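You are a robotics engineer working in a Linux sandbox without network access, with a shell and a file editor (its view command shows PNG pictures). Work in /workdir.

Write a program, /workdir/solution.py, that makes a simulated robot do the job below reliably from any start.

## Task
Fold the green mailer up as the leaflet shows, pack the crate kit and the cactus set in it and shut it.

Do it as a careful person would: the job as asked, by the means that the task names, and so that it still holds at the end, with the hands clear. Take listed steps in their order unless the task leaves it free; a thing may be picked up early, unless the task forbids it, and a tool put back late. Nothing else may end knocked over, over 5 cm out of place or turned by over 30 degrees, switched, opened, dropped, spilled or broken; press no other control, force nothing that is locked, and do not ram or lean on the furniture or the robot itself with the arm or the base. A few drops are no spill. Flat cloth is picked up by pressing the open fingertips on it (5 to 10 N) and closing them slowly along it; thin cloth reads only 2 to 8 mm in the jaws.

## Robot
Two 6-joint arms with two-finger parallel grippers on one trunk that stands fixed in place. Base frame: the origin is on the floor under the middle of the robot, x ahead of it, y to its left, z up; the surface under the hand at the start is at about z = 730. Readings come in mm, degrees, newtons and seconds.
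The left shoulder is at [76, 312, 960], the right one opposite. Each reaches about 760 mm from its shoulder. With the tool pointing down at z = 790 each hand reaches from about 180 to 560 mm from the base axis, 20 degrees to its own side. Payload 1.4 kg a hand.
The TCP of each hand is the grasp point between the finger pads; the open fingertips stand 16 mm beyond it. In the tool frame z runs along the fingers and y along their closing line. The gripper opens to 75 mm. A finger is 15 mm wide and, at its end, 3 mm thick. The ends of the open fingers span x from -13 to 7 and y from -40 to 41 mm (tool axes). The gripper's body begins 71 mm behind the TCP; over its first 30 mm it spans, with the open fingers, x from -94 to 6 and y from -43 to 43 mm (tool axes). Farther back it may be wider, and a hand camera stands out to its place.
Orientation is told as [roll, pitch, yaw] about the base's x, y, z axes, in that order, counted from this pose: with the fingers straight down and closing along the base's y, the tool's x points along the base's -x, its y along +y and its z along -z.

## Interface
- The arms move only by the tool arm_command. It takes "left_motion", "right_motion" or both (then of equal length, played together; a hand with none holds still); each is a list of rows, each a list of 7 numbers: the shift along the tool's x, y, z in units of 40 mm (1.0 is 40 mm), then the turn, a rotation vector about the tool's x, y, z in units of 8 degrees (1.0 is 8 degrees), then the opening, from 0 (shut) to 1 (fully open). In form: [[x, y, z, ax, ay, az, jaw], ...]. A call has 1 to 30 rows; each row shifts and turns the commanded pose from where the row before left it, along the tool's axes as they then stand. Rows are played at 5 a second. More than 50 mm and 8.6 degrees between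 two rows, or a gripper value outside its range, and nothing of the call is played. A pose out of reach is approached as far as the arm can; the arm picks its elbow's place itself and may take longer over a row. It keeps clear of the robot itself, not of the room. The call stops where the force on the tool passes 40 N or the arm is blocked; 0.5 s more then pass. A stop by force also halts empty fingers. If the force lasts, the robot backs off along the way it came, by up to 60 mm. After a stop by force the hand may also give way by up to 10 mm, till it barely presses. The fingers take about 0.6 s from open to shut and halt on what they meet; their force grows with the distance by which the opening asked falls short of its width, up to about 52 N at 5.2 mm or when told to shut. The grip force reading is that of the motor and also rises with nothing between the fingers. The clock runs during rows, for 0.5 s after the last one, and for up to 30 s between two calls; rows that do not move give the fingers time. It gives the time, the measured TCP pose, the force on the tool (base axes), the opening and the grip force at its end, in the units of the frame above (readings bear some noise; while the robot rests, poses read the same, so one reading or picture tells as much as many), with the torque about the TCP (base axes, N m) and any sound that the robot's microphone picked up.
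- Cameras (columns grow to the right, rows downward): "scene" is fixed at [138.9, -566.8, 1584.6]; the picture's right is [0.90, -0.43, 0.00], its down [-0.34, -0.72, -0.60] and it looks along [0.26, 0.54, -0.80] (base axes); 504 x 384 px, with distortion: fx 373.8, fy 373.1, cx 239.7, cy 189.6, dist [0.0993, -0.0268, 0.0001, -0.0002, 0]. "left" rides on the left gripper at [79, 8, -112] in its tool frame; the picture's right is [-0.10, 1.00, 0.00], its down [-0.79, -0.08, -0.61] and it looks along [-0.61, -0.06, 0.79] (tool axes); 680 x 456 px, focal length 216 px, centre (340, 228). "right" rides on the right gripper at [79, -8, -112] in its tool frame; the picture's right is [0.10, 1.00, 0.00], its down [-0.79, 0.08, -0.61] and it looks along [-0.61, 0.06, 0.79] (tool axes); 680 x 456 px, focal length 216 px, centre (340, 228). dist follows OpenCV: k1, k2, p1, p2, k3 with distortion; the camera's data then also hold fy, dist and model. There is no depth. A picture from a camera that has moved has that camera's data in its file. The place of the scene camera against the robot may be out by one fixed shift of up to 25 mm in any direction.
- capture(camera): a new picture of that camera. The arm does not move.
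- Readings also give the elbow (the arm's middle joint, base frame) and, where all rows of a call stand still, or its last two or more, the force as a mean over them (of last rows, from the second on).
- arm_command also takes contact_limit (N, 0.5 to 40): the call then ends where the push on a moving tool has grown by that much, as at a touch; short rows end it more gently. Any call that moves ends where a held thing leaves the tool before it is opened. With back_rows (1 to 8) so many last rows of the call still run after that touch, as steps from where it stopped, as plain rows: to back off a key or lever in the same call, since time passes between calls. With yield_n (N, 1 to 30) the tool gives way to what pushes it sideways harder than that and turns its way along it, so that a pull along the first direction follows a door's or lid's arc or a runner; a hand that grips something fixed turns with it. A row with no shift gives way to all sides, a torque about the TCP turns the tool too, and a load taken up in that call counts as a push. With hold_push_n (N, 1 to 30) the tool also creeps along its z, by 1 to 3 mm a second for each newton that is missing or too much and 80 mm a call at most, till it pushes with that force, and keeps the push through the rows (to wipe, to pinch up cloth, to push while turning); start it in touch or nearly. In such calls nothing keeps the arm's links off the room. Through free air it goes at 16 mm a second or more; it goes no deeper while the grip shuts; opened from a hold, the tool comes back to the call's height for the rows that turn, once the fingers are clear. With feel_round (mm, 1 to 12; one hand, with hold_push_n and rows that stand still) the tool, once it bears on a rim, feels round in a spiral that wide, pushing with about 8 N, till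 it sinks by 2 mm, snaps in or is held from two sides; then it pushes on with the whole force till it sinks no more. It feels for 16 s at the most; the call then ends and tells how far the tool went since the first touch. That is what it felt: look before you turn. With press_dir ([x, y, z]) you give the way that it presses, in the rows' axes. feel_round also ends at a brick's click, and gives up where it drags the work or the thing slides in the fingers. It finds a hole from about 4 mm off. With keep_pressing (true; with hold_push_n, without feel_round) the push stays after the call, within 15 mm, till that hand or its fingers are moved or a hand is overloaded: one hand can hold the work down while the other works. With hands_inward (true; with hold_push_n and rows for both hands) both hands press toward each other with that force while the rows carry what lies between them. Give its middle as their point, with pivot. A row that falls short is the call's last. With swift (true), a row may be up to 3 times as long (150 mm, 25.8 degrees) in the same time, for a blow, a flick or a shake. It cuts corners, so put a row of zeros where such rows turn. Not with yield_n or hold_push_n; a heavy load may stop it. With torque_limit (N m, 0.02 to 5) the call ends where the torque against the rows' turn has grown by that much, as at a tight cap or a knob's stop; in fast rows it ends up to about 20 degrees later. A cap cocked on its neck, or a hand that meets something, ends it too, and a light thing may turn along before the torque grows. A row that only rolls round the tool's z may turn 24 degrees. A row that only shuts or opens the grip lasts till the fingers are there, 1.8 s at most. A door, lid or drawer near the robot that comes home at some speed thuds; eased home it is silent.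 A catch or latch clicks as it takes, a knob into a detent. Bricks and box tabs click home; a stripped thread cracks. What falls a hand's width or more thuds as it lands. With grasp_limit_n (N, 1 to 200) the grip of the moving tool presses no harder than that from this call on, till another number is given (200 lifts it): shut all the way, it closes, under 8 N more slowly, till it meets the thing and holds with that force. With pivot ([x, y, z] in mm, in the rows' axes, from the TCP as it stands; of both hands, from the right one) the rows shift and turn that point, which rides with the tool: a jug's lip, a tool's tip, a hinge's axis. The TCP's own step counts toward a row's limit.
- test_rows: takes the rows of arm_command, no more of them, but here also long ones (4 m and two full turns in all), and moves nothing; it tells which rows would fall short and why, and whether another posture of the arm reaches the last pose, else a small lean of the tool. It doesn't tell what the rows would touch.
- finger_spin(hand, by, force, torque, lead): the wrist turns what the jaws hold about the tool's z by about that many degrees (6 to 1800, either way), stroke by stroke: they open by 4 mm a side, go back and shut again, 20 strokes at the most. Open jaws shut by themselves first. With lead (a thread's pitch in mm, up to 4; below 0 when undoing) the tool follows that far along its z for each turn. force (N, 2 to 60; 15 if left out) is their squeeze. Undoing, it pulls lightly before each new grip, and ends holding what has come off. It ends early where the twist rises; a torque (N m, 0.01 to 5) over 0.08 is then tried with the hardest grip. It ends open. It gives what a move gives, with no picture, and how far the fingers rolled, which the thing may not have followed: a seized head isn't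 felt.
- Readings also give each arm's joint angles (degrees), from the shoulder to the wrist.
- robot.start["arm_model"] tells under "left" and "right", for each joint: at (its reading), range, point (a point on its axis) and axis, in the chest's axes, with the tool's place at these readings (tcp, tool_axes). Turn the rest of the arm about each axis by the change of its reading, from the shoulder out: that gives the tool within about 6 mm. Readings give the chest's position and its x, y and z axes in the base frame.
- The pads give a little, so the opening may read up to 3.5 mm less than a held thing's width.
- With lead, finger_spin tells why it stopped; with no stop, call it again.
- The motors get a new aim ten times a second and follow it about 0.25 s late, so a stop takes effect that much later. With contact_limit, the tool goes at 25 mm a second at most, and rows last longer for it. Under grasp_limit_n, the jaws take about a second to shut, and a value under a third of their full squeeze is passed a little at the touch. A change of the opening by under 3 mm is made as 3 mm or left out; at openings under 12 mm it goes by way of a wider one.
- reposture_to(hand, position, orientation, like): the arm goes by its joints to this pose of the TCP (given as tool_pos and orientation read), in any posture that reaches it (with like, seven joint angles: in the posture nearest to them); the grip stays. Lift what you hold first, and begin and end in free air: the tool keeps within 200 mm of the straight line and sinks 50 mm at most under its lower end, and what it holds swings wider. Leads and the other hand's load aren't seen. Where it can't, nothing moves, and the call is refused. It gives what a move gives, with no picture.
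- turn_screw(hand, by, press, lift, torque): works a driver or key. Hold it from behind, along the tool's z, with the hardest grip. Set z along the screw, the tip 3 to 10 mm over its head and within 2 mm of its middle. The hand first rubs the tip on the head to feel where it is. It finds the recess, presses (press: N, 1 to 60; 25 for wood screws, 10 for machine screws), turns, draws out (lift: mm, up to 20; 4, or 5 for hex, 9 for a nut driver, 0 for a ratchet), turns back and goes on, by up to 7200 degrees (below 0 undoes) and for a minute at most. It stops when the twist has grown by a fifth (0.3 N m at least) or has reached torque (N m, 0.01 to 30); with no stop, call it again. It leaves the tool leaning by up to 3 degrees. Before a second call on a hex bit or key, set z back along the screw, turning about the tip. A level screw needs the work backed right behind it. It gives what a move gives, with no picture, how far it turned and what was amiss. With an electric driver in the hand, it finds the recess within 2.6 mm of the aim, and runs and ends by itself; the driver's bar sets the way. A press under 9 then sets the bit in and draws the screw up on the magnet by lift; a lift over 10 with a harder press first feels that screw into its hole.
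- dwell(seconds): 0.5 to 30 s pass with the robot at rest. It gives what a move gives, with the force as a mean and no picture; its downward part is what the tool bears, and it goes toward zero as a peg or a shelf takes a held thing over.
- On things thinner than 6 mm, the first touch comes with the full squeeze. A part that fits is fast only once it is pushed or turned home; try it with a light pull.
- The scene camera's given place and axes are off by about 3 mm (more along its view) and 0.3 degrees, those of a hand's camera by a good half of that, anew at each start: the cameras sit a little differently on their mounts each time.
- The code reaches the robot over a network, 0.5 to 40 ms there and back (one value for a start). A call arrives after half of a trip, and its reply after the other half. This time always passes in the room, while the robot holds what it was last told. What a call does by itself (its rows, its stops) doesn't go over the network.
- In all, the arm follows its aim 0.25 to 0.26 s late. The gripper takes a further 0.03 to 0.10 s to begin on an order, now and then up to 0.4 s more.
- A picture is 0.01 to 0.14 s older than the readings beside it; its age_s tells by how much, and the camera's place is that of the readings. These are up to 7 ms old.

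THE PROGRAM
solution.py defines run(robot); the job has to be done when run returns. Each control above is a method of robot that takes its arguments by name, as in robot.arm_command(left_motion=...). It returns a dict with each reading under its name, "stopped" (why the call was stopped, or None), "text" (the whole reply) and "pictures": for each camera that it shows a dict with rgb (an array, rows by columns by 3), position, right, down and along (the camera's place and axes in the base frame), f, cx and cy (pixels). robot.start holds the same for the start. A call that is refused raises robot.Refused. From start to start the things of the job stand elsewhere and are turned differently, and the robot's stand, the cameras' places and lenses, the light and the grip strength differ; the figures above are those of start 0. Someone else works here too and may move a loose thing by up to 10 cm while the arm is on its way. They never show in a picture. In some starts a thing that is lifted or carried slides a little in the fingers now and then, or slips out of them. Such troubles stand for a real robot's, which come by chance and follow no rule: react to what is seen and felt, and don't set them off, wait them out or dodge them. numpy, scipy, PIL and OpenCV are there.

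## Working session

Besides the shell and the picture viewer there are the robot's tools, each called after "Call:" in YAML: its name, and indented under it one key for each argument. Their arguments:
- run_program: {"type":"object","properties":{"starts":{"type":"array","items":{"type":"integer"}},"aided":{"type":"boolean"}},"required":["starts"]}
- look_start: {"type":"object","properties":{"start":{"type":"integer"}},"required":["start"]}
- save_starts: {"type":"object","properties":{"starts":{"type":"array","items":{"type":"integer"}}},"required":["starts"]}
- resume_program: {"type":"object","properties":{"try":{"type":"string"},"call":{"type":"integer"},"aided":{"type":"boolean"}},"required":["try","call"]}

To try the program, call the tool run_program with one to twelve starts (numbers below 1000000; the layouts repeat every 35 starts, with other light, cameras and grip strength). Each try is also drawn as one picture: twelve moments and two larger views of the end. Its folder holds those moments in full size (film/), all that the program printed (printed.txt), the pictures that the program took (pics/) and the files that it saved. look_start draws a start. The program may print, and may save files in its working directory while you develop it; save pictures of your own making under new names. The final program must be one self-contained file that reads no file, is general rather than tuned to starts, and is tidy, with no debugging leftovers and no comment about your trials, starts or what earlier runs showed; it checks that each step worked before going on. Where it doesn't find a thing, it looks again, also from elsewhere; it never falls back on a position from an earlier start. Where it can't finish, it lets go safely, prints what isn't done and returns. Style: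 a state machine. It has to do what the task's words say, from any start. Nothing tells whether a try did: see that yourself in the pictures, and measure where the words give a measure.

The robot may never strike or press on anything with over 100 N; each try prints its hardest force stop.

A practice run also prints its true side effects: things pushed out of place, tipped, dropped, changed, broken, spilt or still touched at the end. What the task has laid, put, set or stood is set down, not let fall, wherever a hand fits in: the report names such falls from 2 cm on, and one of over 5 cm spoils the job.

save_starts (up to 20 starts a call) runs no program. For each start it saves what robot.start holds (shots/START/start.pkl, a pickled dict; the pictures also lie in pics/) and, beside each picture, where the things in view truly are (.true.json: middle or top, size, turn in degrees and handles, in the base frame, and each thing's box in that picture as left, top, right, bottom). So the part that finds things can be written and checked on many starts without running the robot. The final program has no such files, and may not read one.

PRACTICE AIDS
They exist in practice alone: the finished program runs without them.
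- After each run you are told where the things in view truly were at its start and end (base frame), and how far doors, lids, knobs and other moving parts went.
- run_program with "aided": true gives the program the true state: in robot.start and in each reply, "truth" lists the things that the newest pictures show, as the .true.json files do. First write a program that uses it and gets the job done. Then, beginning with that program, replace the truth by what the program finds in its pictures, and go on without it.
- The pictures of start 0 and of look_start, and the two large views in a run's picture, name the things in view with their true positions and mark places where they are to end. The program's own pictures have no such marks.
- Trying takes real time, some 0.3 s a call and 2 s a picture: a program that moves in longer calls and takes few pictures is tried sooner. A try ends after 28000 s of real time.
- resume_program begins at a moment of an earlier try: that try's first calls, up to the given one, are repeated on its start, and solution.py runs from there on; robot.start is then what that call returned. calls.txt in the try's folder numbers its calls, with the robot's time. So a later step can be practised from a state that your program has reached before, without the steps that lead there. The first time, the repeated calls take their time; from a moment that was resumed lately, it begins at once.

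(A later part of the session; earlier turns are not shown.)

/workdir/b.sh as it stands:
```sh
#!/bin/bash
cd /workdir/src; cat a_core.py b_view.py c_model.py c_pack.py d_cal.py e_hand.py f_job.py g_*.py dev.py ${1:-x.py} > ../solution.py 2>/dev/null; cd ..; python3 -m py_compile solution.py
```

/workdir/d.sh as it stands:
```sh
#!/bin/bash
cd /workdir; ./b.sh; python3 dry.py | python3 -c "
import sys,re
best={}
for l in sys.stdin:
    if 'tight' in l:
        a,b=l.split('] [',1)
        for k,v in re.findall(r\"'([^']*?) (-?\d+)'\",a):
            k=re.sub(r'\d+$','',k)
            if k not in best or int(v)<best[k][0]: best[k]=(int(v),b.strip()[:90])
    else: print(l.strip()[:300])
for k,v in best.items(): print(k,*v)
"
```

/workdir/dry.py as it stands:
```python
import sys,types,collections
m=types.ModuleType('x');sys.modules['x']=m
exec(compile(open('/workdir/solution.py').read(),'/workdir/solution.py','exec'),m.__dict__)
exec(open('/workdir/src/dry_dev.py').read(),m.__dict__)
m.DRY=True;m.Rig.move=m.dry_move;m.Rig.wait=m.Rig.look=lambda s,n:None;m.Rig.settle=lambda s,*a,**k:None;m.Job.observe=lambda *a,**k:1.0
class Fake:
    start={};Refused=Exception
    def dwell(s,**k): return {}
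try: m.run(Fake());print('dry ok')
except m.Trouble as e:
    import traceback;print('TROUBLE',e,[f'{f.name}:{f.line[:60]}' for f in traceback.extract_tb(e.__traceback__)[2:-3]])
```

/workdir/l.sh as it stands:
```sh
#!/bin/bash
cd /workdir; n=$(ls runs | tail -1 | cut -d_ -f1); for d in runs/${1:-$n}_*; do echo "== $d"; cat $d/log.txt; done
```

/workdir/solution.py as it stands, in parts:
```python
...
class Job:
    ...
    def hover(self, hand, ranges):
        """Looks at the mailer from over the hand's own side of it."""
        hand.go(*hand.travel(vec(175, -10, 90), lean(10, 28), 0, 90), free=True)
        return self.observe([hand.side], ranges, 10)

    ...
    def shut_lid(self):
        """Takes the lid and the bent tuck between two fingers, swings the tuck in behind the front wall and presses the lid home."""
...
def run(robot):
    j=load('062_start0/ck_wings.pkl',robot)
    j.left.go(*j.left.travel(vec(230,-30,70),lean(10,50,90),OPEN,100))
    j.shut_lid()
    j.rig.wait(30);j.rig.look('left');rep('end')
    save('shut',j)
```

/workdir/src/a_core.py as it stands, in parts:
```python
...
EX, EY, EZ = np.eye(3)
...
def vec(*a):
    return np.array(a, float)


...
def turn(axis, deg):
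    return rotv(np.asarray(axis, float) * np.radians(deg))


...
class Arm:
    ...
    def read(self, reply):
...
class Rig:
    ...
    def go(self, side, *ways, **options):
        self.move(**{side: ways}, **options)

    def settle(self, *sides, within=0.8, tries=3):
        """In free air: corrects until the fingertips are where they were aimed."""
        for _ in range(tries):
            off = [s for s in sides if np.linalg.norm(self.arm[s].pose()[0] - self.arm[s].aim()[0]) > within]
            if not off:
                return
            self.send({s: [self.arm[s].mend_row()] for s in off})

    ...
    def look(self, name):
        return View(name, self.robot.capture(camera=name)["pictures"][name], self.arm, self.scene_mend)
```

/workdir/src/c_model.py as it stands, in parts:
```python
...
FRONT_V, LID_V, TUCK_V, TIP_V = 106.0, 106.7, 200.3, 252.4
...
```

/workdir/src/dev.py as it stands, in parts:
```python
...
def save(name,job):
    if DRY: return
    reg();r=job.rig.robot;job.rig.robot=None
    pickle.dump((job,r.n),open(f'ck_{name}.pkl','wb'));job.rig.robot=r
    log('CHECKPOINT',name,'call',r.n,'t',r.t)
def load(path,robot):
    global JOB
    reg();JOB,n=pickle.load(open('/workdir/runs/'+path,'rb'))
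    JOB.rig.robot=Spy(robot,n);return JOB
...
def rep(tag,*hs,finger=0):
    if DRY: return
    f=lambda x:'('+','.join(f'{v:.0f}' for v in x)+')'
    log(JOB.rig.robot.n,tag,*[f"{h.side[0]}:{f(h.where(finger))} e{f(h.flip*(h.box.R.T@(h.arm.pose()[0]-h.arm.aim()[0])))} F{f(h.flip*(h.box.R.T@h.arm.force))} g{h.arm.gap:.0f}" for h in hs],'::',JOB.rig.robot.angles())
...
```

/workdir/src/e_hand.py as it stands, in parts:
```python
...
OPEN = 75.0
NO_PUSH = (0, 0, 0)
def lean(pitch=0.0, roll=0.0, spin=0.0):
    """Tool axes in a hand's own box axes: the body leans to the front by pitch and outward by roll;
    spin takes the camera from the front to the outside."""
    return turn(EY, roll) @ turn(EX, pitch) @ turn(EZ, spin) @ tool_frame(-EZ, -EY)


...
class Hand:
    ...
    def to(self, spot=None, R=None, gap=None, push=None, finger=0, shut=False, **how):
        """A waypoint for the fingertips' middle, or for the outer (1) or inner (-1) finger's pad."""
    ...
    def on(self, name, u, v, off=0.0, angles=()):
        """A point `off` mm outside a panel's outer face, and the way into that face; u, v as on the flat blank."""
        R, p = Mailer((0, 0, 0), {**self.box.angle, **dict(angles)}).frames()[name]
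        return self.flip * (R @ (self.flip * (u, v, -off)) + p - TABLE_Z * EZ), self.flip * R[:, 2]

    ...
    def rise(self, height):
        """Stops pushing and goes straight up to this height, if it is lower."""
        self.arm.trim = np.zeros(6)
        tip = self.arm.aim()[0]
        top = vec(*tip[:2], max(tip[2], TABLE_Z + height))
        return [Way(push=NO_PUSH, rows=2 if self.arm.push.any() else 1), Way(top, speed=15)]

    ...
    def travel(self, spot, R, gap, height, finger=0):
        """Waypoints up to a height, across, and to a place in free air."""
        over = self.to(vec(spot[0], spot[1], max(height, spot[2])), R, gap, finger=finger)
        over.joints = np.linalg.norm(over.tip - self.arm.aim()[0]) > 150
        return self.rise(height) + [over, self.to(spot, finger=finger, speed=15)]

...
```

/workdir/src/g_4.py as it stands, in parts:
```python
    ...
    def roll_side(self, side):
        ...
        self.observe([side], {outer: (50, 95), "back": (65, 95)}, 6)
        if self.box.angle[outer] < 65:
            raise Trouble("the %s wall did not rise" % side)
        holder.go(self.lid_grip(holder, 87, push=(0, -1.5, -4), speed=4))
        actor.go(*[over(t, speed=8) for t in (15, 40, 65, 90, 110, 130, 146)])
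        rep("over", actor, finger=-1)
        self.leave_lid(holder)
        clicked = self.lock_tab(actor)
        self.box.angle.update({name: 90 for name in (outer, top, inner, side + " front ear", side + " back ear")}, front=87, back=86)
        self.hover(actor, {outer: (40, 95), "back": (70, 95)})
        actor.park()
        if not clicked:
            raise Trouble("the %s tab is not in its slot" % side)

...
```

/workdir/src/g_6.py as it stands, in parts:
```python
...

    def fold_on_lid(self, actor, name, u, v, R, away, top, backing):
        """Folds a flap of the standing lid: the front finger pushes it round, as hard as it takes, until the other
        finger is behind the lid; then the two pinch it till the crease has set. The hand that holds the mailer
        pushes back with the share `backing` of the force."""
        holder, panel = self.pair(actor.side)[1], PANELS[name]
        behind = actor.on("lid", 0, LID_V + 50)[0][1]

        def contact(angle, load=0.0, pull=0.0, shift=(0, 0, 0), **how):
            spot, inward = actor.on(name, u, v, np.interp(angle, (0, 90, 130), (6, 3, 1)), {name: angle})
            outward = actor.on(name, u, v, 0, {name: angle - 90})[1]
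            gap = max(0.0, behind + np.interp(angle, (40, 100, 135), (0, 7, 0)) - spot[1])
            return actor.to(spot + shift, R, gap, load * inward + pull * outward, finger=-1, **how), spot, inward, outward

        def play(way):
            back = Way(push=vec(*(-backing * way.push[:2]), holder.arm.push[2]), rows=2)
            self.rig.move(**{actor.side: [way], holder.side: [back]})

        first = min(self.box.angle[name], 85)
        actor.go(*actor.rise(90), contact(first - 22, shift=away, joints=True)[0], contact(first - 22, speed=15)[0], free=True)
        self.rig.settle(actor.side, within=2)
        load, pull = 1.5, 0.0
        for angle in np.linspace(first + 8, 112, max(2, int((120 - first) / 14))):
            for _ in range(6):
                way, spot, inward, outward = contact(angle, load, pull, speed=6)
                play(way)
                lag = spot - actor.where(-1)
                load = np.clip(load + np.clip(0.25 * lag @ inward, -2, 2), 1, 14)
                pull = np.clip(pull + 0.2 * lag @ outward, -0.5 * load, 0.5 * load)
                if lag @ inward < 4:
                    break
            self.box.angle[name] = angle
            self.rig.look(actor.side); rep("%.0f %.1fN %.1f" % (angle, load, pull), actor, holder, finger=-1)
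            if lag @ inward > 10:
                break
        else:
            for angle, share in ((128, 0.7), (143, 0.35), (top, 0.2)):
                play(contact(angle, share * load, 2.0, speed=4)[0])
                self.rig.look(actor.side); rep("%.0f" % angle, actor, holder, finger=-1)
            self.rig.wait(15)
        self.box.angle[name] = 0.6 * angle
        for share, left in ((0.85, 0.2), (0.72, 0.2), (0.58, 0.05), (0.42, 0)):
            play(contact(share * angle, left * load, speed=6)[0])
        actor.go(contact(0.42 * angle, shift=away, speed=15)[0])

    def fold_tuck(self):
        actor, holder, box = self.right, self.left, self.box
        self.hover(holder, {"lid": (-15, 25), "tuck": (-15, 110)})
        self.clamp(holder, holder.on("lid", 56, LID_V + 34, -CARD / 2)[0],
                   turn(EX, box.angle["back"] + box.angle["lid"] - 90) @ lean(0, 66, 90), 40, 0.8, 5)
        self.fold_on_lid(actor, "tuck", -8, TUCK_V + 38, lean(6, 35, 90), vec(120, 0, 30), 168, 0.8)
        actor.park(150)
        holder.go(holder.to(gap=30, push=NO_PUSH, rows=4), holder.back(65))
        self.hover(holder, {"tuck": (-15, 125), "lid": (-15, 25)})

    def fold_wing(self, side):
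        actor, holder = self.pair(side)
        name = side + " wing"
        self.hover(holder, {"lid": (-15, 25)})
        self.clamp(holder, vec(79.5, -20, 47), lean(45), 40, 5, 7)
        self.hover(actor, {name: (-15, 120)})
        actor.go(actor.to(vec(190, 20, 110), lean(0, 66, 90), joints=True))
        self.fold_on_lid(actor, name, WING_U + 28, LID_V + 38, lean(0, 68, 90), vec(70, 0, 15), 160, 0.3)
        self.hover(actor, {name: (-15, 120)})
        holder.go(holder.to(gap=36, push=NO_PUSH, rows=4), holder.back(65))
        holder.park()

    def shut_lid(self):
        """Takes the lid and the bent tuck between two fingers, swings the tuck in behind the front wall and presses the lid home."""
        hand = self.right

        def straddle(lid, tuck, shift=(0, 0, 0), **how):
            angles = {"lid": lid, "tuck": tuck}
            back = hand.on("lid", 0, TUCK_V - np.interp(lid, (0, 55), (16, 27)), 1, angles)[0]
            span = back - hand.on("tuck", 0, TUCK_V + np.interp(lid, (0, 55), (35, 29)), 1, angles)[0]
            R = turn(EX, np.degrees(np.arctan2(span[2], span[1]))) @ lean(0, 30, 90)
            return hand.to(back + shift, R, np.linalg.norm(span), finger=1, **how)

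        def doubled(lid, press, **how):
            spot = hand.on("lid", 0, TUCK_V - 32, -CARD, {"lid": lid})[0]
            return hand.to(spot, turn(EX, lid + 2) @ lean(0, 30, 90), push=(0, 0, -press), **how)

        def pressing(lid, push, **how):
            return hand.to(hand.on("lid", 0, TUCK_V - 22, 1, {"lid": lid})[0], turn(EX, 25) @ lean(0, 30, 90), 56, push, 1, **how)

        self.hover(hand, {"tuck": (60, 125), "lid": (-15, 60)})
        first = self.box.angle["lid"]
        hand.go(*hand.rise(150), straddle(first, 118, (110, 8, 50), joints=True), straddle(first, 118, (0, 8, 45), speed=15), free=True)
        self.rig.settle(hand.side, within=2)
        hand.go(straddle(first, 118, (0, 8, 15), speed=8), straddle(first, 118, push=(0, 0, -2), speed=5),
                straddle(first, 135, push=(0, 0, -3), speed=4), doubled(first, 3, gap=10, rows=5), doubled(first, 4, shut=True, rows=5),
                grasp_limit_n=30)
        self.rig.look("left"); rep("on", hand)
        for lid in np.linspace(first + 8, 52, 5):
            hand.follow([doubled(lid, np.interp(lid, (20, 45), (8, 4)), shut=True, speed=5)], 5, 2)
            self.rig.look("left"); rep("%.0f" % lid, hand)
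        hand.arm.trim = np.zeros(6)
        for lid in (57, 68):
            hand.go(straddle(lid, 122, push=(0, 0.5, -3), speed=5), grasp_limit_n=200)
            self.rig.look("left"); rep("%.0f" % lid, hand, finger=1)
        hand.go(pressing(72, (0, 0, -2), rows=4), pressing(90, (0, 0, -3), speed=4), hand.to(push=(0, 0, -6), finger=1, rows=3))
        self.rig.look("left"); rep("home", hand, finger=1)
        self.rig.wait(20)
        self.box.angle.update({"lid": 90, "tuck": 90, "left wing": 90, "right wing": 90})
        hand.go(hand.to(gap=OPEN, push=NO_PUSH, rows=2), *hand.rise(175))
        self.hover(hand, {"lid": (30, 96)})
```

View /workdir/tmp/a.png

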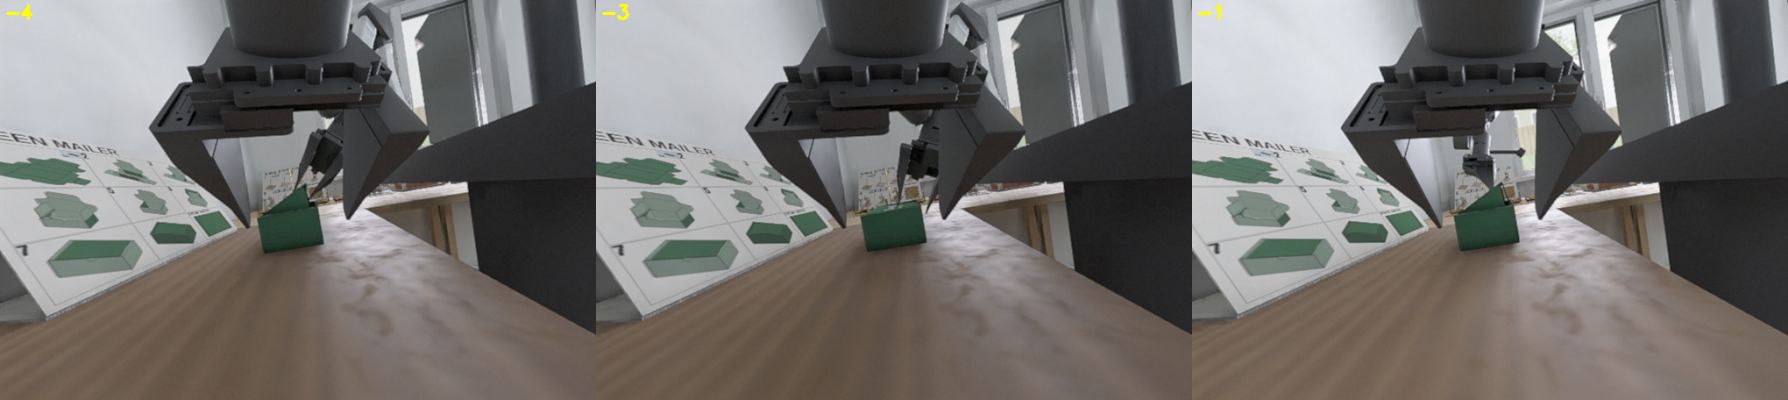

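```bash
cd /workdir && cat > src/x.py <<'E'
@guard
def run(robot):
    j=load('062_start0/ck_wings.pkl',robot)
    j.left.go(*j.left.travel(vec(230,-30,70),lean(10,50,90),OPEN,100))
    w=j.rig.wait
    def wait(s):
        j.right.go(j.right.to(push=(0,0,-20),finger=1,rows=4))
        for _ in range(12): w(30)
        j.rig.look('left');rep('long',j.right)
    j.rig.wait=wait
    j.shut_lid()
E
./d.sh
```

```text
dry ok
tuck/R -6 'follow:self.trace([way])', 'trace:self.go(*ways[k:k + step])']
```

Call:
resume_program:
  try: "062_start0"
  call: 433
  aided: true

```text
start 0: the program ran to its end; ended at 930 s after 26 calls; force stops 0; side effects: mailer lid is still touched; picture: runs/066_start0/film.png
truly, at the start (base frame, mm): green mailer middle [398.0, 28.0, 731.0], turned -102.0 degrees; crate kit middle [585.0, 206.0, 738.0], turned -118.0 degrees; green mailer inside top [402.0, 27.0, 733.0], turned -102.0 degrees; cactus set middle [526.0, -179.0, 738.0], turned -158.0 degrees; stair tread middle [271.0, -570.0, 772.0], turned -180.0 degrees; stair tread middle [368.0, -570.0, 772.0], turned -180.0 degrees; newel post middle [470.0, -542.0, 769.0], turned 180.0 degrees; glazed roof panel middle [118.0, -560.0, 738.0], turned 180.0 degrees; stair tread middle [271.0, -662.0, 772.0], turned -180.0 degrees; stair tread middle [368.0, -662.0, 772.0], turned -180.0 degrees; pole sleeve middle [520.0, -542.0, 763.0], turned 180.0 degrees; green mailer left inner wall middle [434.0, 200.0, 731.0], turned to -0.0 degrees (shut 90.0, open 0.0); tiled stair base middle [520.0, -675.0, 839.0], turned 180.0 degrees; green mailer right inner wall middle [363.0, -145.0, 731.0], turned to -0.0 degrees (shut 90.0, open 0.0); green mailer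 left wall top middle [428.0, 169.0, 731.0], turned to -0.0 degrees (shut 90.0, open 0.0); green mailer right wall top middle [369.0, -114.0, 731.0], turned to -0.0 degrees (shut 90.0, open 0.0)
truly, at the end (base frame, mm): green mailer middle [415.0, -4.0, 731.0], turned -88.0 degrees; green mailer tuck flap middle [372.0, -5.0, 773.0], turned to 103.1 degrees (shut 90.0, open 0.0); green mailer lid middle [415.0, -4.0, 794.0], turned to 83.1 degrees (shut 90.0, open 0.0); green mailer front wall middle [366.0, -5.0, 760.0], turned to 89.4 degrees (shut 90.0, open 0.0); green mailer right lid wing middle [415.0, -76.0, 773.0], turned to 89.4 degrees (shut 90.0, open 0.0); green mailer right wall top middle [417.0, -84.0, 790.0], turned to 83.6 degrees (shut 90.0, open 0.0); green mailer right front ear middle [389.0, -85.0, 759.0], turned to 89.4 degrees (shut 90.0, open 0.0); green mailer right inner wall middle [417.0, -80.0, 762.0], turned to 95.7 degrees (shut 90.0, open 0.0); green mailer right outer wall middle [417.0, -87.0, 761.0], turned to 89.6 degrees (shut 90.0, open 0.0); green mailer back wall middle [462.0, -2.0, 761.0], turned to 91.3 degrees (shut 90.0, open 0.0); green mailer left wall top middle [412.0, 76.0, 790.0], turned to 81.5 degrees (shut 90.0, open 0.0); green mailer left outer wall middle [412.0, 80.0, 761.0], turned to 89.6 degrees (shut 90.0, open 0.0); mailer leaflet middle [755.0, -1.0, 863.0], turned -93.0 degrees
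truly, parts that move: green mailer left inner wall turns from 90 (shut) to 0 (open) degrees: -0 at the start, -0 to 97.7 on the way, 97.7 at the end; green mailer right inner wall turns from 90 (shut) to 0 (open) degrees: -0 at the start, -0 to 95.7 on the way, 95.7 at the end; green mailer left wall top turns from 90 (shut) to 0 (open) degrees: -0 at the start, -0 to 81.5 on the way, 81.5 at the end; green mailer right wall top turns from 90 (shut) to 0 (open) degrees: -0 at the start, -0 to 83.6 on the way, 83.6 at the end; green mailer left lid wing turns from 90 (shut) to 0 (open) degrees: 85.4 at the start, 85.3 to 89 on the way, 88.8 at the end; green mailer left outer wall turns from 90 (shut) to 0 (open) degrees: 89.6 at the start, 89.6 to 89.6 on the way, 89.6 at the end; green mailer tuck flap turns from 90 (shut) to 0 (open) degrees: 98.9 at the start, 98.9 to 172 on the way, 103.1 at the end; green mailer lid turns from 90 (shut) to 0 (open) degrees: 0.2 at the start, 0.2 to 91.5 on the way, 83.1 at the end
```

```bash
cd /workdir && ./l.sh | tail -5
```

```text
454 57 r:(4,-2,96) e(5,4,-3) F(-0,-1,3) g32 :: lid=52 tuck=131 |418,-6,-87
456 68 r:(3,-7,87) e(2,2,-2) F(0,-0,4) g32 :: lid=63 |418,-6,-87
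458 home r:(4,-21,59) e(4,1,-4) F(1,1,5) g56 :: lid=92 tuck=103 Lw=89 |406,-8,-87
   # 459 ['stops so far: 1', 'stopped in row 4 (right hand): the arm was blocked (hand on something outside); the commanded pose is now the measured one']
EXC Trouble('a move was cut short: stopped in row 4 (right hand): the arm was blocked (hand on something outside); the commanded pose is now the measured one') ['run:j.shut_lid()', 'shut_lid:self.rig.wait(20)', 'wait:j.right.go(j.right.to(push=(0,0,-20),finger=1,rows']
```

```bash
cd /workdir && sed -i '/push=(0,0,-20)/d' src/x.py && ./d.sh
```

```text
dry ok
tuck/R -6 'follow:self.trace([way])', 'trace:self.go(*ways[k:k + step])']
```

Call:
resume_program:
  try: "062_start0"
  call: 433
  aided: true

```text
start 0: the program ran to its end; ended at 1300 s after 39 calls; force stops 0; side effects: none; picture: runs/067_start0/film.png
truly, at the start (base frame, mm): green mailer middle [398.0, 28.0, 731.0], turned -102.0 degrees; crate kit middle [585.0, 206.0, 738.0], turned -118.0 degrees; green mailer inside top [402.0, 27.0, 733.0], turned -102.0 degrees; cactus set middle [526.0, -179.0, 738.0], turned -158.0 degrees; stair tread middle [271.0, -570.0, 772.0], turned -180.0 degrees; stair tread middle [368.0, -570.0, 772.0], turned -180.0 degrees; newel post middle [470.0, -542.0, 769.0], turned 180.0 degrees; glazed roof panel middle [118.0, -560.0, 738.0], turned 180.0 degrees; stair tread middle [271.0, -662.0, 772.0], turned -180.0 degrees; stair tread middle [368.0, -662.0, 772.0], turned -180.0 degrees; pole sleeve middle [520.0, -542.0, 763.0], turned 180.0 degrees; green mailer left inner wall middle [434.0, 200.0, 731.0], turned to -0.0 degrees (shut 90.0, open 0.0); tiled stair base middle [520.0, -675.0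, 839.0], turned 180.0 degrees; green mailer right inner wall middle [363.0, -145.0, 731.0], turned to -0.0 degrees (shut 90.0, open 0.0); green mailer left wall top middle [428.0, 169.0, 731.0], turned to -0.0 degrees (shut 90.0, open 0.0); green mailer right wall top middle [369.0, -114.0, 731.0], turned to -0.0 degrees (shut 90.0, open 0.0)
truly, at the end (base frame, mm): green mailer middle [412.0, -5.0, 731.0], turned -86.0 degrees; cactus set middle [416.0, -4.0, 758.0], turned -92.0 degrees; green mailer right wall top middle [418.0, -85.0, 790.0], turned to 83.6 degrees (shut 90.0, open 0.0); green mailer right lid wing middle [413.0, -78.0, 791.0], turned to 89.1 degrees (shut 90.0, open 0.0); green mailer right outer wall middle [418.0, -89.0, 761.0], turned to 89.5 degrees (shut 90.0, open 0.0); green mailer right inner wall middle [417.0, -82.0, 762.0], turned to 95.6 degrees (shut 90.0, open 0.0); green mailer left wall top middle [407.0, 75.0, 790.0], turned to 81.7 degrees (shut 90.0, open 0.0); green mailer left outer wall middle [407.0, 78.0, 761.0], turned to 89.6 degrees (shut 90.0, open 0.0); green mailer left inner wall middle [407.0, 71.0, 762.0], turned to 97.5 degrees (shut 90.0, open 0.0); green mailer lid middle [417.0, -5.0, 810.0], turned to 63.3 degrees (shut 90.0, open 0.0); green mailer tuck flap middle [371.0, -8.0, 805.0], turned to 105.8 degrees (shut 90.0, open 0.0); green mailer front wall middle [364.0, -9.0, 760.0], turned to 89.5 degrees (shut 90.0, open 0.0); newel post middle [470.0, -542.0, 769.0], turned 180.0 degrees; pole sleeve middle [520.0, -542.0, 763.0], turned 180.0 degrees; mailer leaflet middle [755.0, -1.0, 863.0], turned -93.0 degrees; stair tread middle [368.0, -570.0, 772.0], turned -180.0 degrees
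truly, parts that move: green mailer left inner wall turns from 90 (shut) to 0 (open) degrees: -0 at the start, -0 to 97.7 on the way, 97.5 at the end; green mailer right inner wall turns from 90 (shut) to 0 (open) degrees: -0 at the start, -0 to 95.7 on the way, 95.6 at the end; green mailer left wall top turns from 90 (shut) to 0 (open) degrees: -0 at the start, -0 to 81.7 on the way, 81.7 at the end; green mailer right wall top turns from 90 (shut) to 0 (open) degrees: -0 at the start, -0 to 83.6 on the way, 83.6 at the end; green mailer left lid wing turns from 90 (shut) to 0 (open) degrees: 85.4 at the start, 85.3 to 89 on the way, 88.3 at the end; green mailer left outer wall turns from 90 (shut) to 0 (open) degrees: 89.6 at the start, 89.6 to 89.6 on the way, 89.6 at the end; green mailer tuck flap turns from 90 (shut) to 0 (open) degrees: 98.9 at the start, 98.9 to 172 on the way, 105.8 at the end; green mailer lid turns from 90 (shut) to 0 (open) degrees: 0.2 at the start, 0.2 to 91.5 on the way, 63.3 at the end
```

```bash
cd /workdir && ./l.sh | tail -3
```

```text
456 home r:(2,-20,59) e(2,1,-5) F(-0,0,5) g57 :: lid=92 tuck=103 Lw=89 |410,-6,-86
469 long r:(2,-46,46) e(2,1,-5) F(-0,-0,5) g57 ::  |409,-6,-86
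472 seen r 0.81 [412.8   7.3 -84.1] lid~66 tuck~90 :: lid=63 tuck=106 |412,-5,-86
```

```bash
cd /workdir && python3 - <<'E'
s=open('src/g_6.py').read()
s=s.replace("np.linspace(first + 8, 112, max(2, int((120 - first) / 14)))","np.linspace(first + 8, min(top, 112), max(2, int((120 - first) / 14)))")
s=s.replace("""            for angle, share in ((128, 0.7), (143, 0.35), (top, 0.2)):
                play(contact(angle, share * load, 2.0, speed=4)[0])
                self.rig.look(actor.side); rep("%.0f" % angle, actor, holder, finger=-1)
            self.rig.wait(15)
""","""            if top > 112:
                for angle, share in ((128, 0.7), (143, 0.35), (top, 0.2)):
                    play(contact(angle, share * load, 2.0, speed=4)[0])
                    self.rig.look(actor.side); rep("%.0f" % angle, actor, holder, finger=-1)
                self.rig.wait(15)
""")
s=s.replace("vec(120, 0, 30), 168, 0.8)","vec(120, 0, 30), 100, 0.8)")
i=s.index("    def shut_lid")
s=s[:i]+'''    def shut_lid(self):
        """Bears on the tuck till the lid leans, bends the tuck between two fingers, puts it in behind the front wall
        and presses the lid home."""
        hand = self.right

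        def straddle(lid, tuck, shift=(0, 0, 0), **how):
            angles = {"lid": lid, "tuck": tuck}
            front = hand.on("tuck", 0, TUCK_V + 38, np.interp(lid + tuck, (110, 160), (3, 0.5)), angles)[0]
            span = hand.on("lid", 0, TUCK_V - 38, 2, angles)[0] - front
            pitch = max(np.degrees(np.arctan2(span[2], span[1])), np.interp(lid, (0, 45), (6, -6)))
            return hand.to(front + shift, turn(EX, pitch) @ lean(0, 32, 90), min(OPEN, np.linalg.norm(span)), finger=-1, **how)

        def pressing(lid, push, **how):
            return hand.to(hand.on("lid", 0, TUCK_V - 30, 2, {"lid": lid})[0], turn(EX, 22) @ lean(0, 32, 90), 66, push, 1, **how)

        self.hover(hand, {"tuck": (30, 125), "lid": (-15, 60)})
        lid, tuck = self.box.angle["lid"], self.box.angle["tuck"]
        hand.go(*hand.rise(150), straddle(lid, tuck, (110, 0, 25), joints=True), straddle(lid, tuck, (0, 0, 14), speed=15), free=True)
        self.rig.settle(hand.side, within=2)
        for lid, tuck, press in ((lid + 2, tuck + 4, 0.5), (12, 82, 2.5), (22, 92, 3), (34, 86, 2.5), (45, 82, 2), (45, 100, 2), (46, 116, 2), (55, 116, 2), (65, 114, 2.5)):
            hand.go(straddle(lid, tuck, push=(0, 0, -press), speed=5))
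            self.rig.look("left"); rep("%.0f %.0f" % (lid, tuck), hand, finger=-1)
        hand.go(pressing(68, (0, 0, -3), rows=5))
        self.rig.look("left"); rep("opened", hand, finger=1)
        hand.go(pressing(90, (0, 0, -3), speed=4), hand.to(push=(0, 0, -6), finger=1, rows=3))
        self.rig.look("left"); rep("home", hand, finger=1)
        self.rig.wait(20)
        self.box.angle.update({"lid": 90, "tuck": 90, "left wing": 90, "right wing": 90})
        hand.go(hand.to(gap=OPEN, push=NO_PUSH, rows=2), *hand.rise(175))
        self.hover(hand, {"lid": (30, 96)})
'''
open('src/g_6.py','w').write(s)
open('src/x.py','w').write('''@guard
def run(robot):
    j=load('059_start0/ck_packed.pkl',robot)
    j.fold_tuck();save('tuck',j)
    j.fold_wing('right');j.fold_wing('left');save('wings',j)
    j.left.go(*j.left.travel(vec(230,-30,70),lean(10,50,90),OPEN,100))
    j.shut_lid()
    j.rig.wait(30);j.rig.look('left');rep('end')
    save('shut',j)
''')
E
./d.sh
```

```text
dry ok
left wing/L -6 'fold_tuck:self.clamp(holder, holder.on("lid", 56, ', 'clamp:hand.go(hand.to(spot, speed=1
right wing/R -2 'fold_on_lid:play(contact(angle, share * load, 2.0, s', 'play:self.rig.move(**{actor.side:
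lid/L 2 'fold_on_lid:play(contact(angle, share * load, 2.0, s', 'play:self.rig.move(**{actor.side:
tuck/R -9 'shut_lid:hand.go(straddle(lid, tuck, push=(0, 0, ']
```

Call:
resume_program:
  try: "059_start0"
  call: 300
  aided: true

```text
start 0: the program ran to its end; ended at 969 s after 153 calls; force stops 0; side effects: none; picture: runs/068_start0/film.png
truly, at the start (base frame, mm): green mailer middle [398.0, 28.0, 731.0], turned -102.0 degrees; crate kit middle [585.0, 206.0, 738.0], turned -118.0 degrees; green mailer inside top [402.0, 27.0, 733.0], turned -102.0 degrees; cactus set middle [526.0, -179.0, 738.0], turned -158.0 degrees; stair tread middle [271.0, -570.0, 772.0], turned -180.0 degrees; stair tread middle [368.0, -570.0, 772.0], turned -180.0 degrees; newel post middle [470.0, -542.0, 769.0], turned 180.0 degrees; glazed roof panel middle [118.0, -560.0, 738.0], turned 180.0 degrees; stair tread middle [271.0, -662.0, 772.0], turned -180.0 degrees; stair tread middle [368.0, -662.0, 772.0], turned -180.0 degrees; pole sleeve middle [520.0, -542.0, 763.0], turned 180.0 degrees; green mailer left inner wall middle [434.0, 200.0, 731.0], turned to -0.0 degrees (shut 90.0, open 0.0); tiled stair base middle [520.0, -675.0, 839.0], turned 180.0 degrees; green mailer right inner wall middle [363.0, -145.0, 731.0], turned to -0.0 degrees (shut 90.0, open 0.0); green mailer left wall top middle [428.0, 169.0, 731.0], turned to -0.0 degrees (shut 90.0, open 0.0); green mailer right wall top middle [369.0, -114.0, 731.0], turned to -0.0 degrees (shut 90.0, open 0.0)
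truly, at the end (base frame, mm): green mailer middle [435.0, -16.0, 732.0], turned -92.0 degrees; crate kit middle [443.0, -20.0, 742.0], turned 93.0 degrees; green mailer inside top [439.0, -16.0, 733.0], turned -92.0 degrees; cactus set middle [432.0, -12.0, 758.0], turned -100.0 degrees; green mailer right lid wing middle [443.0, -109.0, 820.0], turned to -10.8 degrees (shut 90.0, open 0.0); green mailer right wall top middle [432.0, -96.0, 789.0], turned to 95.0 degrees (shut 90.0, open 0.0); green mailer right outer wall middle [432.0, -100.0, 761.0], turned to 89.5 degrees (shut 90.0, open 0.0); green mailer right inner wall middle [432.0, -93.0, 761.0], turned to 84.3 degrees (shut 90.0, open 0.0); green mailer left wall top middle [437.0, 64.0, 790.0], turned to 82.2 degrees (shut 90.0, open 0.0); green mailer left outer wall middle [437.0, 67.0, 761.0], turned to 89.6 degrees (shut 90.0, open 0.0); green mailer tuck flap middle [380.0, -14.0, 843.0], turned to 39.5 degrees (shut 90.0, open 0.0); green mailer left lid wing middle [434.0, 54.0, 800.0], turned to 94.8 degrees (shut 90.0, open 0.0); green mailer left inner wall middle [437.0, 60.0, 762.0], turned to 97.1 degrees (shut 90.0, open 0.0); green mailer lid middle [444.0, -17.0, 817.0], turned to 52.9 degrees (shut 90.0, open 0.0); green mailer front wall middle [386.0, -15.0, 760.0], turned to 90.6 degrees (shut 90.0, open 0.0); green mailer back wall middle [482.0, -18.0, 761.0], turned to 91.3 degrees (shut 90.0, open 0.0)
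truly, parts that move: green mailer left inner wall turns from 90 (shut) to 0 (open) degrees: -0 at the start, -0 to 98.4 on the way, 97.1 at the end; green mailer right inner wall turns from 90 (shut) to 0 (open) degrees: -0 at the start, -0 to 96.5 on the way, 84.3 at the end; green mailer left wall top turns from 90 (shut) to 0 (open) degrees: -0 at the start, -0 to 82.4 on the way, 82.2 at the end; green mailer right wall top turns from 90 (shut) to 0 (open) degrees: -0 at the start, -0 to 95.1 on the way, 95 at the end; green mailer left lid wing turns from 90 (shut) to 0 (open) degrees: -1.2 at the start, -1.2 to 158.9 on the way, 94.8 at the end; green mailer left front ear turns from 90 (shut) to 0 (open) degrees: 89.4 at the start, 89.4 to 89.4 on the way, 89.4 at the end; green mailer left outer wall turns from 90 (shut) to 0 (open) degrees: 89.6 at the start, 89.6 to 90.4 on the way, 89.6 at the end; green mailer right lid wing turns from 90 (shut) to 0 (open) degrees: 3.9 at the start, -23.8 to 17.8 on the way, -10.8 at the end
```

```bash
cd /workdir && ./l.sh | cut -c1-150
```

```text
== runs/068_start0
302 seen l 0.87 [413.6   2.6 -87.1] B~85 lid~6 tuck~-4 Lt~90 Li~90 Rt~90 Ri~90 :: F=89 B=89 Lfe=89 Lbe=89 Lo=90 Lt=82 Li=97 Rt=84 Ri=95 |412,-9,-89
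304 clamp l:(57,55,91) e(-0,1,-3) F(-0,-0,5) g2 :: lid=2 Rw=4 |421,-8,-89
307 4 1.4N 0.7 r:(-6,55,187) e(2,-0,-5) F(-1,4,-0) g0 l:(58,54,91) e(1,1,-3) F(0,-2,7) g2 :: tuck=7 Rbe=89 |421,-8,-89
310 17 2.5N 1.3 r:(-6,47,187) e(2,2,-4) F(1,3,-2) g8 l:(59,54,91) e(1,1,-3) F(1,-3,8) g2 :: tuck=12 |420,-8,-90
313 31 4.2N 2.1 r:(-6,41,186) e(2,4,-3) F(-0,7,2) g17 l:(59,54,91) e(1,1,-3) F(3,-4,7) g2 :: tuck=16 |419,-8,-91
316 45 5.8N 2.9 r:(-6,29,182) e(3,1,-1) F(0,7,1) g26 l:(59,54,91) e(1,1,-3) F(2,-8,7) g2 :: lid=5 tuck=30 |418,-7,-91 tilt 1
318 59 3.9N 1.9 r:(-5,15,171) e(3,-6,-6) F(-1,7,4) g35 l:(59,54,91) e(1,1,-3) F(1,-6,6) g2 :: tuck=60 |418,-7,-91 tilt 1
320 72 3.0N 0.9 r:(-6,10,166) e(2,-6,-2) F(0,5,3) g41 l:(58,54,91) e(0,1,-3) F(1,-5,6) g2 :: tuck=72 |419,-8,-91
322 86 2.0N 0.0 r:(-6,9,156) e(2,-5,-4) F(-0,2,4) g44 l:(58,53,91) e(-0,0,-3) F(-0,-1,5) g2 :: tuck=87 Ro=90 |419,-8,-91
324 100 1.6N -0.4 r:(-6,11,147) e(3,-2,-2) F(1,0,4) g47 l:(57,53,91) e(-1,0,-3) F(0,1,6) g2 :: lid=3 tuck=100 |420,-9,-90
333 seen l 0.82 [420.9   2.8 -87.2] B~85 lid~10 tuck~46 Lt~90 Li~90 Rt~90 Ri~90 :: lid=1 tuck=50 |420,-9,-89
CHECKPOINT tuck call 333 t 737.50
335 seen l 0.79 [420.7   3.1 -87.2] B~85 lid~10 Lt~90 Li~90 Rt~90 Ri~90 ::  |420,-9,-89
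338 clamp l:(74,-18,47) e(-4,3,-2) F(-1,0,7) g9 ::  |420,-14,-89
340 seen r 0.75 [420.8  -4.3 -87. ] B~85 lid~10 Lt~90 Li~90 Rt~90 Ri~90 Rw~7 ::  |420,-14,-89
346 15 1.0N 0.0 r:(99,43,95) e(-1,-6,-2) F(1,2,0) g0 l:(77,-17,47) e(-4,3,-2) F(0,-0,8) g9 :: lid=3 Rw=9 |420,-14,-89
348 29 1.0N -0.1 r:(100,41,95) e(-0,-2,-1) F(0,3,-1) g8 l:(77,-17,47) e(-4,3,-2) F(-1,-0,10) g9 :: B=91 |419,-14,-90
350 42 1.9N -0.2 r:(100,38,95) e(2,2,-0) F(2,3,-1) g15 l:(77,-17,47) e(-4,3,-2) F(-0,-1,8) g9 :: Rw=12 |419,-15,-90
353 56 3.7N 0.6 r:(94,31,97) e(2,1,2) F(3,3,0) g22 l:(77,-17,47) e(-4,3,-2) F(1,-2,9) g9 :: lid=7 Rw=17 |418,-15,-91
355 70 4.6N 1.7 r:(88,31,97) e(2,6,3) F(3,4,0) g28 l:(76,-18,47) e(-5,2,-1) F(1,-3,9) g9 ::  |417,-15,-91
357 84 5.5N 2.8 r:(82,31,98) e(3,8,4) F(3,3,1) g32 l:(76,-18,47) e(-4,2,-2) F(2,-2,8) g9 :: lid=10 tuck=46 |417,-15,-91
359 98 4.7N 2.4 r:(71,34,102) e(-2,12,8) F(4,5,0) g35 l:(76,-18,47) e(-5,2,-1) F(2,-2,8) g9 :: tuck=44 Rw=12 |417,-14,-91
361 112 2.8N 1.4 r:(62,35,103) e(-3,12,9) F(3,2,-0) g32 l:(76,-19,47) e(-5,2,-1) F(1,-1,8) g9 :: Rw=14 |417,-14,-91
363 128 r:(57,37,102) e(-0,10,8) F(2,3,0) g26 l:(77,-18,47) e(-4,2,-1) F(0,-0,7) g9 :: Rw=16 |416,-14,-91
365 143 r:(51,38,101) e(-1,8,7) F(3,1,1) g19 l:(77,-19,46) e(-4,2,-2) F(1,-1,8) g9 :: Rw=18 |416,-14,-91
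367 160 r:(44,45,101) e(-2,7,5) F(1,-2,2) g12 l:(77,-18,46) e(-4,2,-2) F(0,-0,8) g9 :: lid=6 Rw=16 |416,-14,-91
375 seen r 0.68 [414.9  -3.6 -89.2] B~85 lid~10 tuck~46 Lt~90 Li~90 Rt~90 Ri~90 Rw~11 :: lid=1 tuck=40 Rw=6 |415,-15,-92
379 seen r 0.68 [415.  -4. -89.] B~85 lid~10 tuck~46 Lt~90 Li~90 Rt~90 Ri~90 Rw~11 ::  |415,-15,-91
382 clamp r:(78,-18,47) e(-3,3,1) F(1,-1,7) g9 ::  |415,-11,-91
384 seen l 0.71 [415.2   1.3 -89. ] B~85 lid~10 tuck~46 Lt~90 Li~90 Lw~5 Rt~90 Ri~90 Rw~11 ::  |415,-11,-91
388 13 1.0N 0.2 l:(99,48,96) e(-2,-2,-1) F(1,4,-1) g0 r:(79,-18,47) e(-3,3,1) F(1,-2,5) g9 :: Lw=5 |415,-11,-91
390 28 1.1N 0.4 l:(99,44,96) e(-1,1,-0) F(0,3,-1) g8 r:(79,-18,47) e(-3,3,1) F(1,-0,6) g9 :: lid=4 Lw=8 |415,-11,-91
392 42 2.1N 0.8 l:(98,40,95) e(1,4,-0) F(2,2,-0) g15 r:(79,-18,47) e(-3,3,1) F(0,-1,5) g9 :: Lw=10 |414,-11,-90
395 56 4.1N 1.4 l:(94,31,95) e(2,1,0) F(3,4,-0) g22 r:(78,-18,47) e(-3,3,1) F(2,-2,7) g9 :: lid=8 Lw=19 |413,-11,-90
397 70 4.7N 1.5 l:(89,26,96) e(2,1,1) F(5,5,-1) g28 r:(78,-19,47) e(-4,2,1) F(2,-4,8) g9 :: Lw=32 |413,-11,-89 tilt 1
399 84 4.6N 1.7 l:(79,23,97) e(-1,-0,3) F(4,1,-0) g31 r:(78,-19,47) e(-3,2,1) F(3,-3,9) g9 :: Lw=64 |413,-11,-89 tilt 1
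401 98 3.1N 0.4 l:(65,16,98) e(-7,-7,2) F(2,-2,0) g34 r:(78,-20,47) e(-4,1,1) F(2,-1,9) g9 :: lid=-0 Lw=103 |414,-11,-90 tilt 1
403 112 3.0N 0.3 l:(64,22,98) e(-1,-1,3) F(2,-2,0) g31 r:(79,-19,47) e(-3,2,1) F(1,-0,8) g9 :: Lw=108 |414,-12,-90 tilt 1
405 128 l:(55,23,97) e(-2,-3,2) F(2,-2,2) g26 r:(78,-19,47) e(-3,2,1) F(2,-1,7) g9 :: Lw=124 |415,-12,-91 tilt 1
407 143 l:(49,30,97) e(-3,-0,2) F(1,-1,1) g19 r:(78,-19,47) e(-3,2,1) F(1,-1,8) g9 :: Lw=142 |415,-12,-91 tilt 1
409 160 l:(46,38,97) e(-1,-0,1) F(2,-2,0) g12 r:(78,-19,47) e(-3,2,1) F(1,-2,9) g9 :: Lw=159 |416,-12,-91 tilt 1
417 seen l 0.65 [417.   -0.7 -89. ] B~85 lid~10 tuck~46 Lt~90 Li~90 Lw~102 Rt~90 Ri~90 Rw~11 :: Lw=95 |416,-12,-91
CHECKPOINT wings call 419 t 871.20
422 seen r 0.75 [411.4  -5.  -90.5] B~85 lid~8 tuck~38 Lt~90 Li~90 Lw~102 Rt~90 Ri~90 Rw~11 ::  |411,-15,-92
427 10 42 r:(0,22,184) e(0,1,1) F(2,-2,-1) g74 :: tuck=46 |411,-15,-92
429 12 82 r:(0,7,159) e(1,4,2) F(-2,2,2) g64 :: lid=10 tuck=72 |411,-15,-92
431 22 92 r:(1,-6,144) e(1,5,4) F(0,-2,3) g58 :: lid=17 tuck=88 |411,-15,-92
433 34 86 r:(0,-27,129) e(1,1,1) F(0,0,4) g61 :: lid=32 tuck=83 |411,-15,-92
435 45 82 r:(-0,-44,113) e(-0,-4,-1) F(0,-0,2) g61 :: lid=38 |415,-15,-92
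437 45 100 r:(-0,-40,104) e(0,-6,-0) F(-1,1,2) g54 :: lid=42 tuck=91 Rw=2 |415,-15,-92
439 46 116 r:(-2,-27,97) e(-2,-2,1) F(-1,1,3) g46 :: lid=46 tuck=98 Rw=0 |428,-14,-92
441 55 116 r:(-2,-30,85) e(-2,-2,2) F(-2,1,2) g43 :: lid=54 Rt=88 Ri=91 Rw=-3 |428,-14,-92
443 65 114 r:(-2,-33,73) e(-2,0,5) F(0,-0,3) g46 :: lid=60 tuck=90 Rt=91 Ri=89 Rw=-7 |435,-14,-92
445 opened r:(-1,6,96) e(-3,8,4) F(-1,3,-1) g66 :: tuck=65 |433,-14,-92
447 home r:(-5,-2,78) e(-4,8,8) F(1,-3,8) g68 :: lid=75 tuck=44 Rt=95 Ri=84 Rw=-14 |436,-12,-93
451 seen r 0.55 [434.1  -6.7 -90.1] B~85 lid~96 tuck~90 Lt~90 Li~90 Lw~90 Rt~90 Ri~90 Rw~90 :: lid=53 tuck=40 Rw=-11 |435,-16,-92
453 end ::  |435,-16,-92
CHECKPOINT shut call 453 t 969.10
```

```bash
cd /workdir && python3 - <<'E'
s=open('src/g_6.py').read()
s=s.replace("def fold_on_lid(self, actor, name, u, v, R, away, top, backing):","def fold_on_lid(self, actor, name, u, v, R, away, top, backing, give):")
s=s.replace("""            gap = max(0.0, behind""","""            spot = spot - EY * give * np.interp(angle, (10, 35, 65, 105), (0, 1, 0.8, 0.1)) * (load > 0.9)
            gap = max(0.0, behind""")
s=s.replace("100, 0.8)","100, 0.8, 0)").replace("WING_U + 28, LID_V + 38, lean(0, 68, 90), vec(70, 0, 15), 160, 0.3)","WING_U + 31, LID_V + 40, lean(0, 68, 90), vec(70, 0, 15), 156, 0.3, 12)")
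s=s.replace("(45, 82, 2), (45, 100, 2), (46, 116, 2), (55, 116, 2), (65, 114, 2.5)","(44, 82, 2), (45, 104, 2), (46, 126, 2), (56, 126, 2), (66, 122, 2.5)")
s=s.replace("TUCK_V - 38, 2, angles","TUCK_V - 38, 0, angles")
open('src/g_6.py','w').write(s)
s=open('src/g_4.py').read()
s=s.replace("""        self.box.angle.update({name: 90 for name in (outer, top, inner, side + " front ear", side + " back ear")}, front=87, back=86)""",
"""        self.box.angle.update({name: 89.5 for name in (outer, side + " front ear", side + " back ear", "front", "back")})
        self.box.angle.update({top: 84, inner: 96})""")
open('src/g_4.py','w').write(s)
open('src/x.py','w').write('''@guard
def run(robot):
    j=load('068_start0/ck_tuck.pkl',robot)
    j.box.angle.update({'back':89.5,'front':89.5,'lid':2,'left top':84,'right top':84,'left inner':96,'right inner':96})
    j.fold_wing('right');j.fold_wing('left');save('wings',j)
    j.left.go(*j.left.travel(vec(230,-30,70),lean(10,50,90),OPEN,100))
    j.shut_lid()
    j.rig.wait(30);j.rig.look('left');rep('end')
    save('shut',j)
''')
E
./d.sh
```

```text
dry ok
right wing/R -3 'fold_on_lid:play(contact(angle, share * load, 2.0, s', 'play:self.rig.move(**{actor.side:
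left wing/L -3 'fold_on_lid:play(contact(angle, share * load, 2.0, s', 'play:self.rig.move(**{actor.side:
tuck/R -8 'shut_lid:hand.go(straddle(lid, tuck, push=(0, 0, ']
```

Call:
resume_program:
  try: "068_start0"
  call: 333
  aided: true

```text
start 0: the program ran to its end; ended at 957 s after 120 calls; force stops 0; side effects: none; picture: runs/069_start0/film.png
truly, at the start (base frame, mm): green mailer middle [398.0, 28.0, 731.0], turned -102.0 degrees; crate kit middle [585.0, 206.0, 738.0], turned -118.0 degrees; green mailer inside top [402.0, 27.0, 733.0], turned -102.0 degrees; cactus set middle [526.0, -179.0, 738.0], turned -158.0 degrees; stair tread middle [271.0, -570.0, 772.0], turned -180.0 degrees; stair tread middle [368.0, -570.0, 772.0], turned -180.0 degrees; newel post middle [470.0, -542.0, 769.0], turned 180.0 degrees; glazed roof panel middle [118.0, -560.0, 738.0], turned 180.0 degrees; stair tread middle [271.0, -662.0, 772.0], turned -180.0 degrees; stair tread middle [368.0, -662.0, 772.0], turned -180.0 degrees; pole sleeve middle [520.0, -542.0, 763.0], turned 180.0 degrees; green mailer left inner wall middle [434.0, 200.0, 731.0], turned to -0.0 degrees (shut 90.0, open 0.0); tiled stair base middle [520.0, -675.0, 839.0], turned 180.0 degrees; green mailer right inner wall middle [363.0, -145.0, 731.0], turned to -0.0 degrees (shut 90.0, open 0.0); green mailer left wall top middle [428.0, 169.0, 731.0], turned to -0.0 degrees (shut 90.0, open 0.0); green mailer right wall top middle [369.0, -114.0, 731.0], turned to -0.0 degrees (shut 90.0, open 0.0)
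truly, at the end (base frame, mm): green mailer middle [439.0, -9.0, 731.0], turned -89.0 degrees; crate kit middle [452.0, -13.0, 741.0], turned 97.0 degrees; cactus set middle [440.0, -6.0, 758.0], turned -96.0 degrees; green mailer right wall top middle [441.0, -89.0, 790.0], turned to 83.5 degrees (shut 90.0, open 0.0); green mailer right lid wing middle [438.0, -80.0, 800.0], turned to 94.2 degrees (shut 90.0, open 0.0); green mailer right outer wall middle [441.0, -93.0, 761.0], turned to 89.6 degrees (shut 90.0, open 0.0); green mailer right inner wall middle [441.0, -85.0, 762.0], turned to 95.8 degrees (shut 90.0, open 0.0); green mailer left wall top middle [437.0, 71.0, 790.0], turned to 81.4 degrees (shut 90.0, open 0.0); green mailer left outer wall middle [437.0, 74.0, 761.0], turned to 89.6 degrees (shut 90.0, open 0.0); green mailer left lid wing middle [435.0, 61.0, 800.0], turned to 93.7 degrees (shut 90.0, open 0.0); green mailer tuck flap middle [385.0, -10.0, 843.0], turned to 38.3 degrees (shut 90.0, open 0.0); green mailer left inner wall middle [437.0, 67.0, 762.0], turned to 97.8 degrees (shut 90.0, open 0.0); green mailer lid middle [448.0, -9.0, 817.0], turned to 53.1 degrees (shut 90.0, open 0.0); green mailer front wall middle [391.0, -10.0, 760.0], turned to 90.8 degrees (shut 90.0, open 0.0); green mailer back wall middle [487.0, -8.0, 761.0], turned to 91.2 degrees (shut 90.0, open 0.0); newel post middle [470.0, -542.0, 769.0], turned 180.0 degrees
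truly, parts that move: green mailer left inner wall turns from 90 (shut) to 0 (open) degrees: -0 at the start, -0 to 99 on the way, 97.8 at the end; green mailer right inner wall turns from 90 (shut) to 0 (open) degrees: -0 at the start, -0 to 96.8 on the way, 95.8 at the end; green mailer left wall top turns from 90 (shut) to 0 (open) degrees: -0 at the start, -0 to 82.2 on the way, 81.4 at the end; green mailer right wall top turns from 90 (shut) to 0 (open) degrees: -0 at the start, -0 to 84.2 on the way, 83.5 at the end; green mailer left lid wing turns from 90 (shut) to 0 (open) degrees: -1.2 at the start, -1.2 to 157 on the way, 93.7 at the end; green mailer left front ear turns from 90 (shut) to 0 (open) degrees: 89.4 at the start, 89.4 to 89.5 on the way, 89.5 at the end; green mailer left outer wall turns from 90 (shut) to 0 (open) degrees: 89.6 at the start, 89.6 to 90.4 on the way, 89.6 at the end; green mailer right lid wing turns from 90 (shut) to 0 (open) degrees: 3.9 at the start, 3.8 to 158.1 on the way, 94.2 at the end
```

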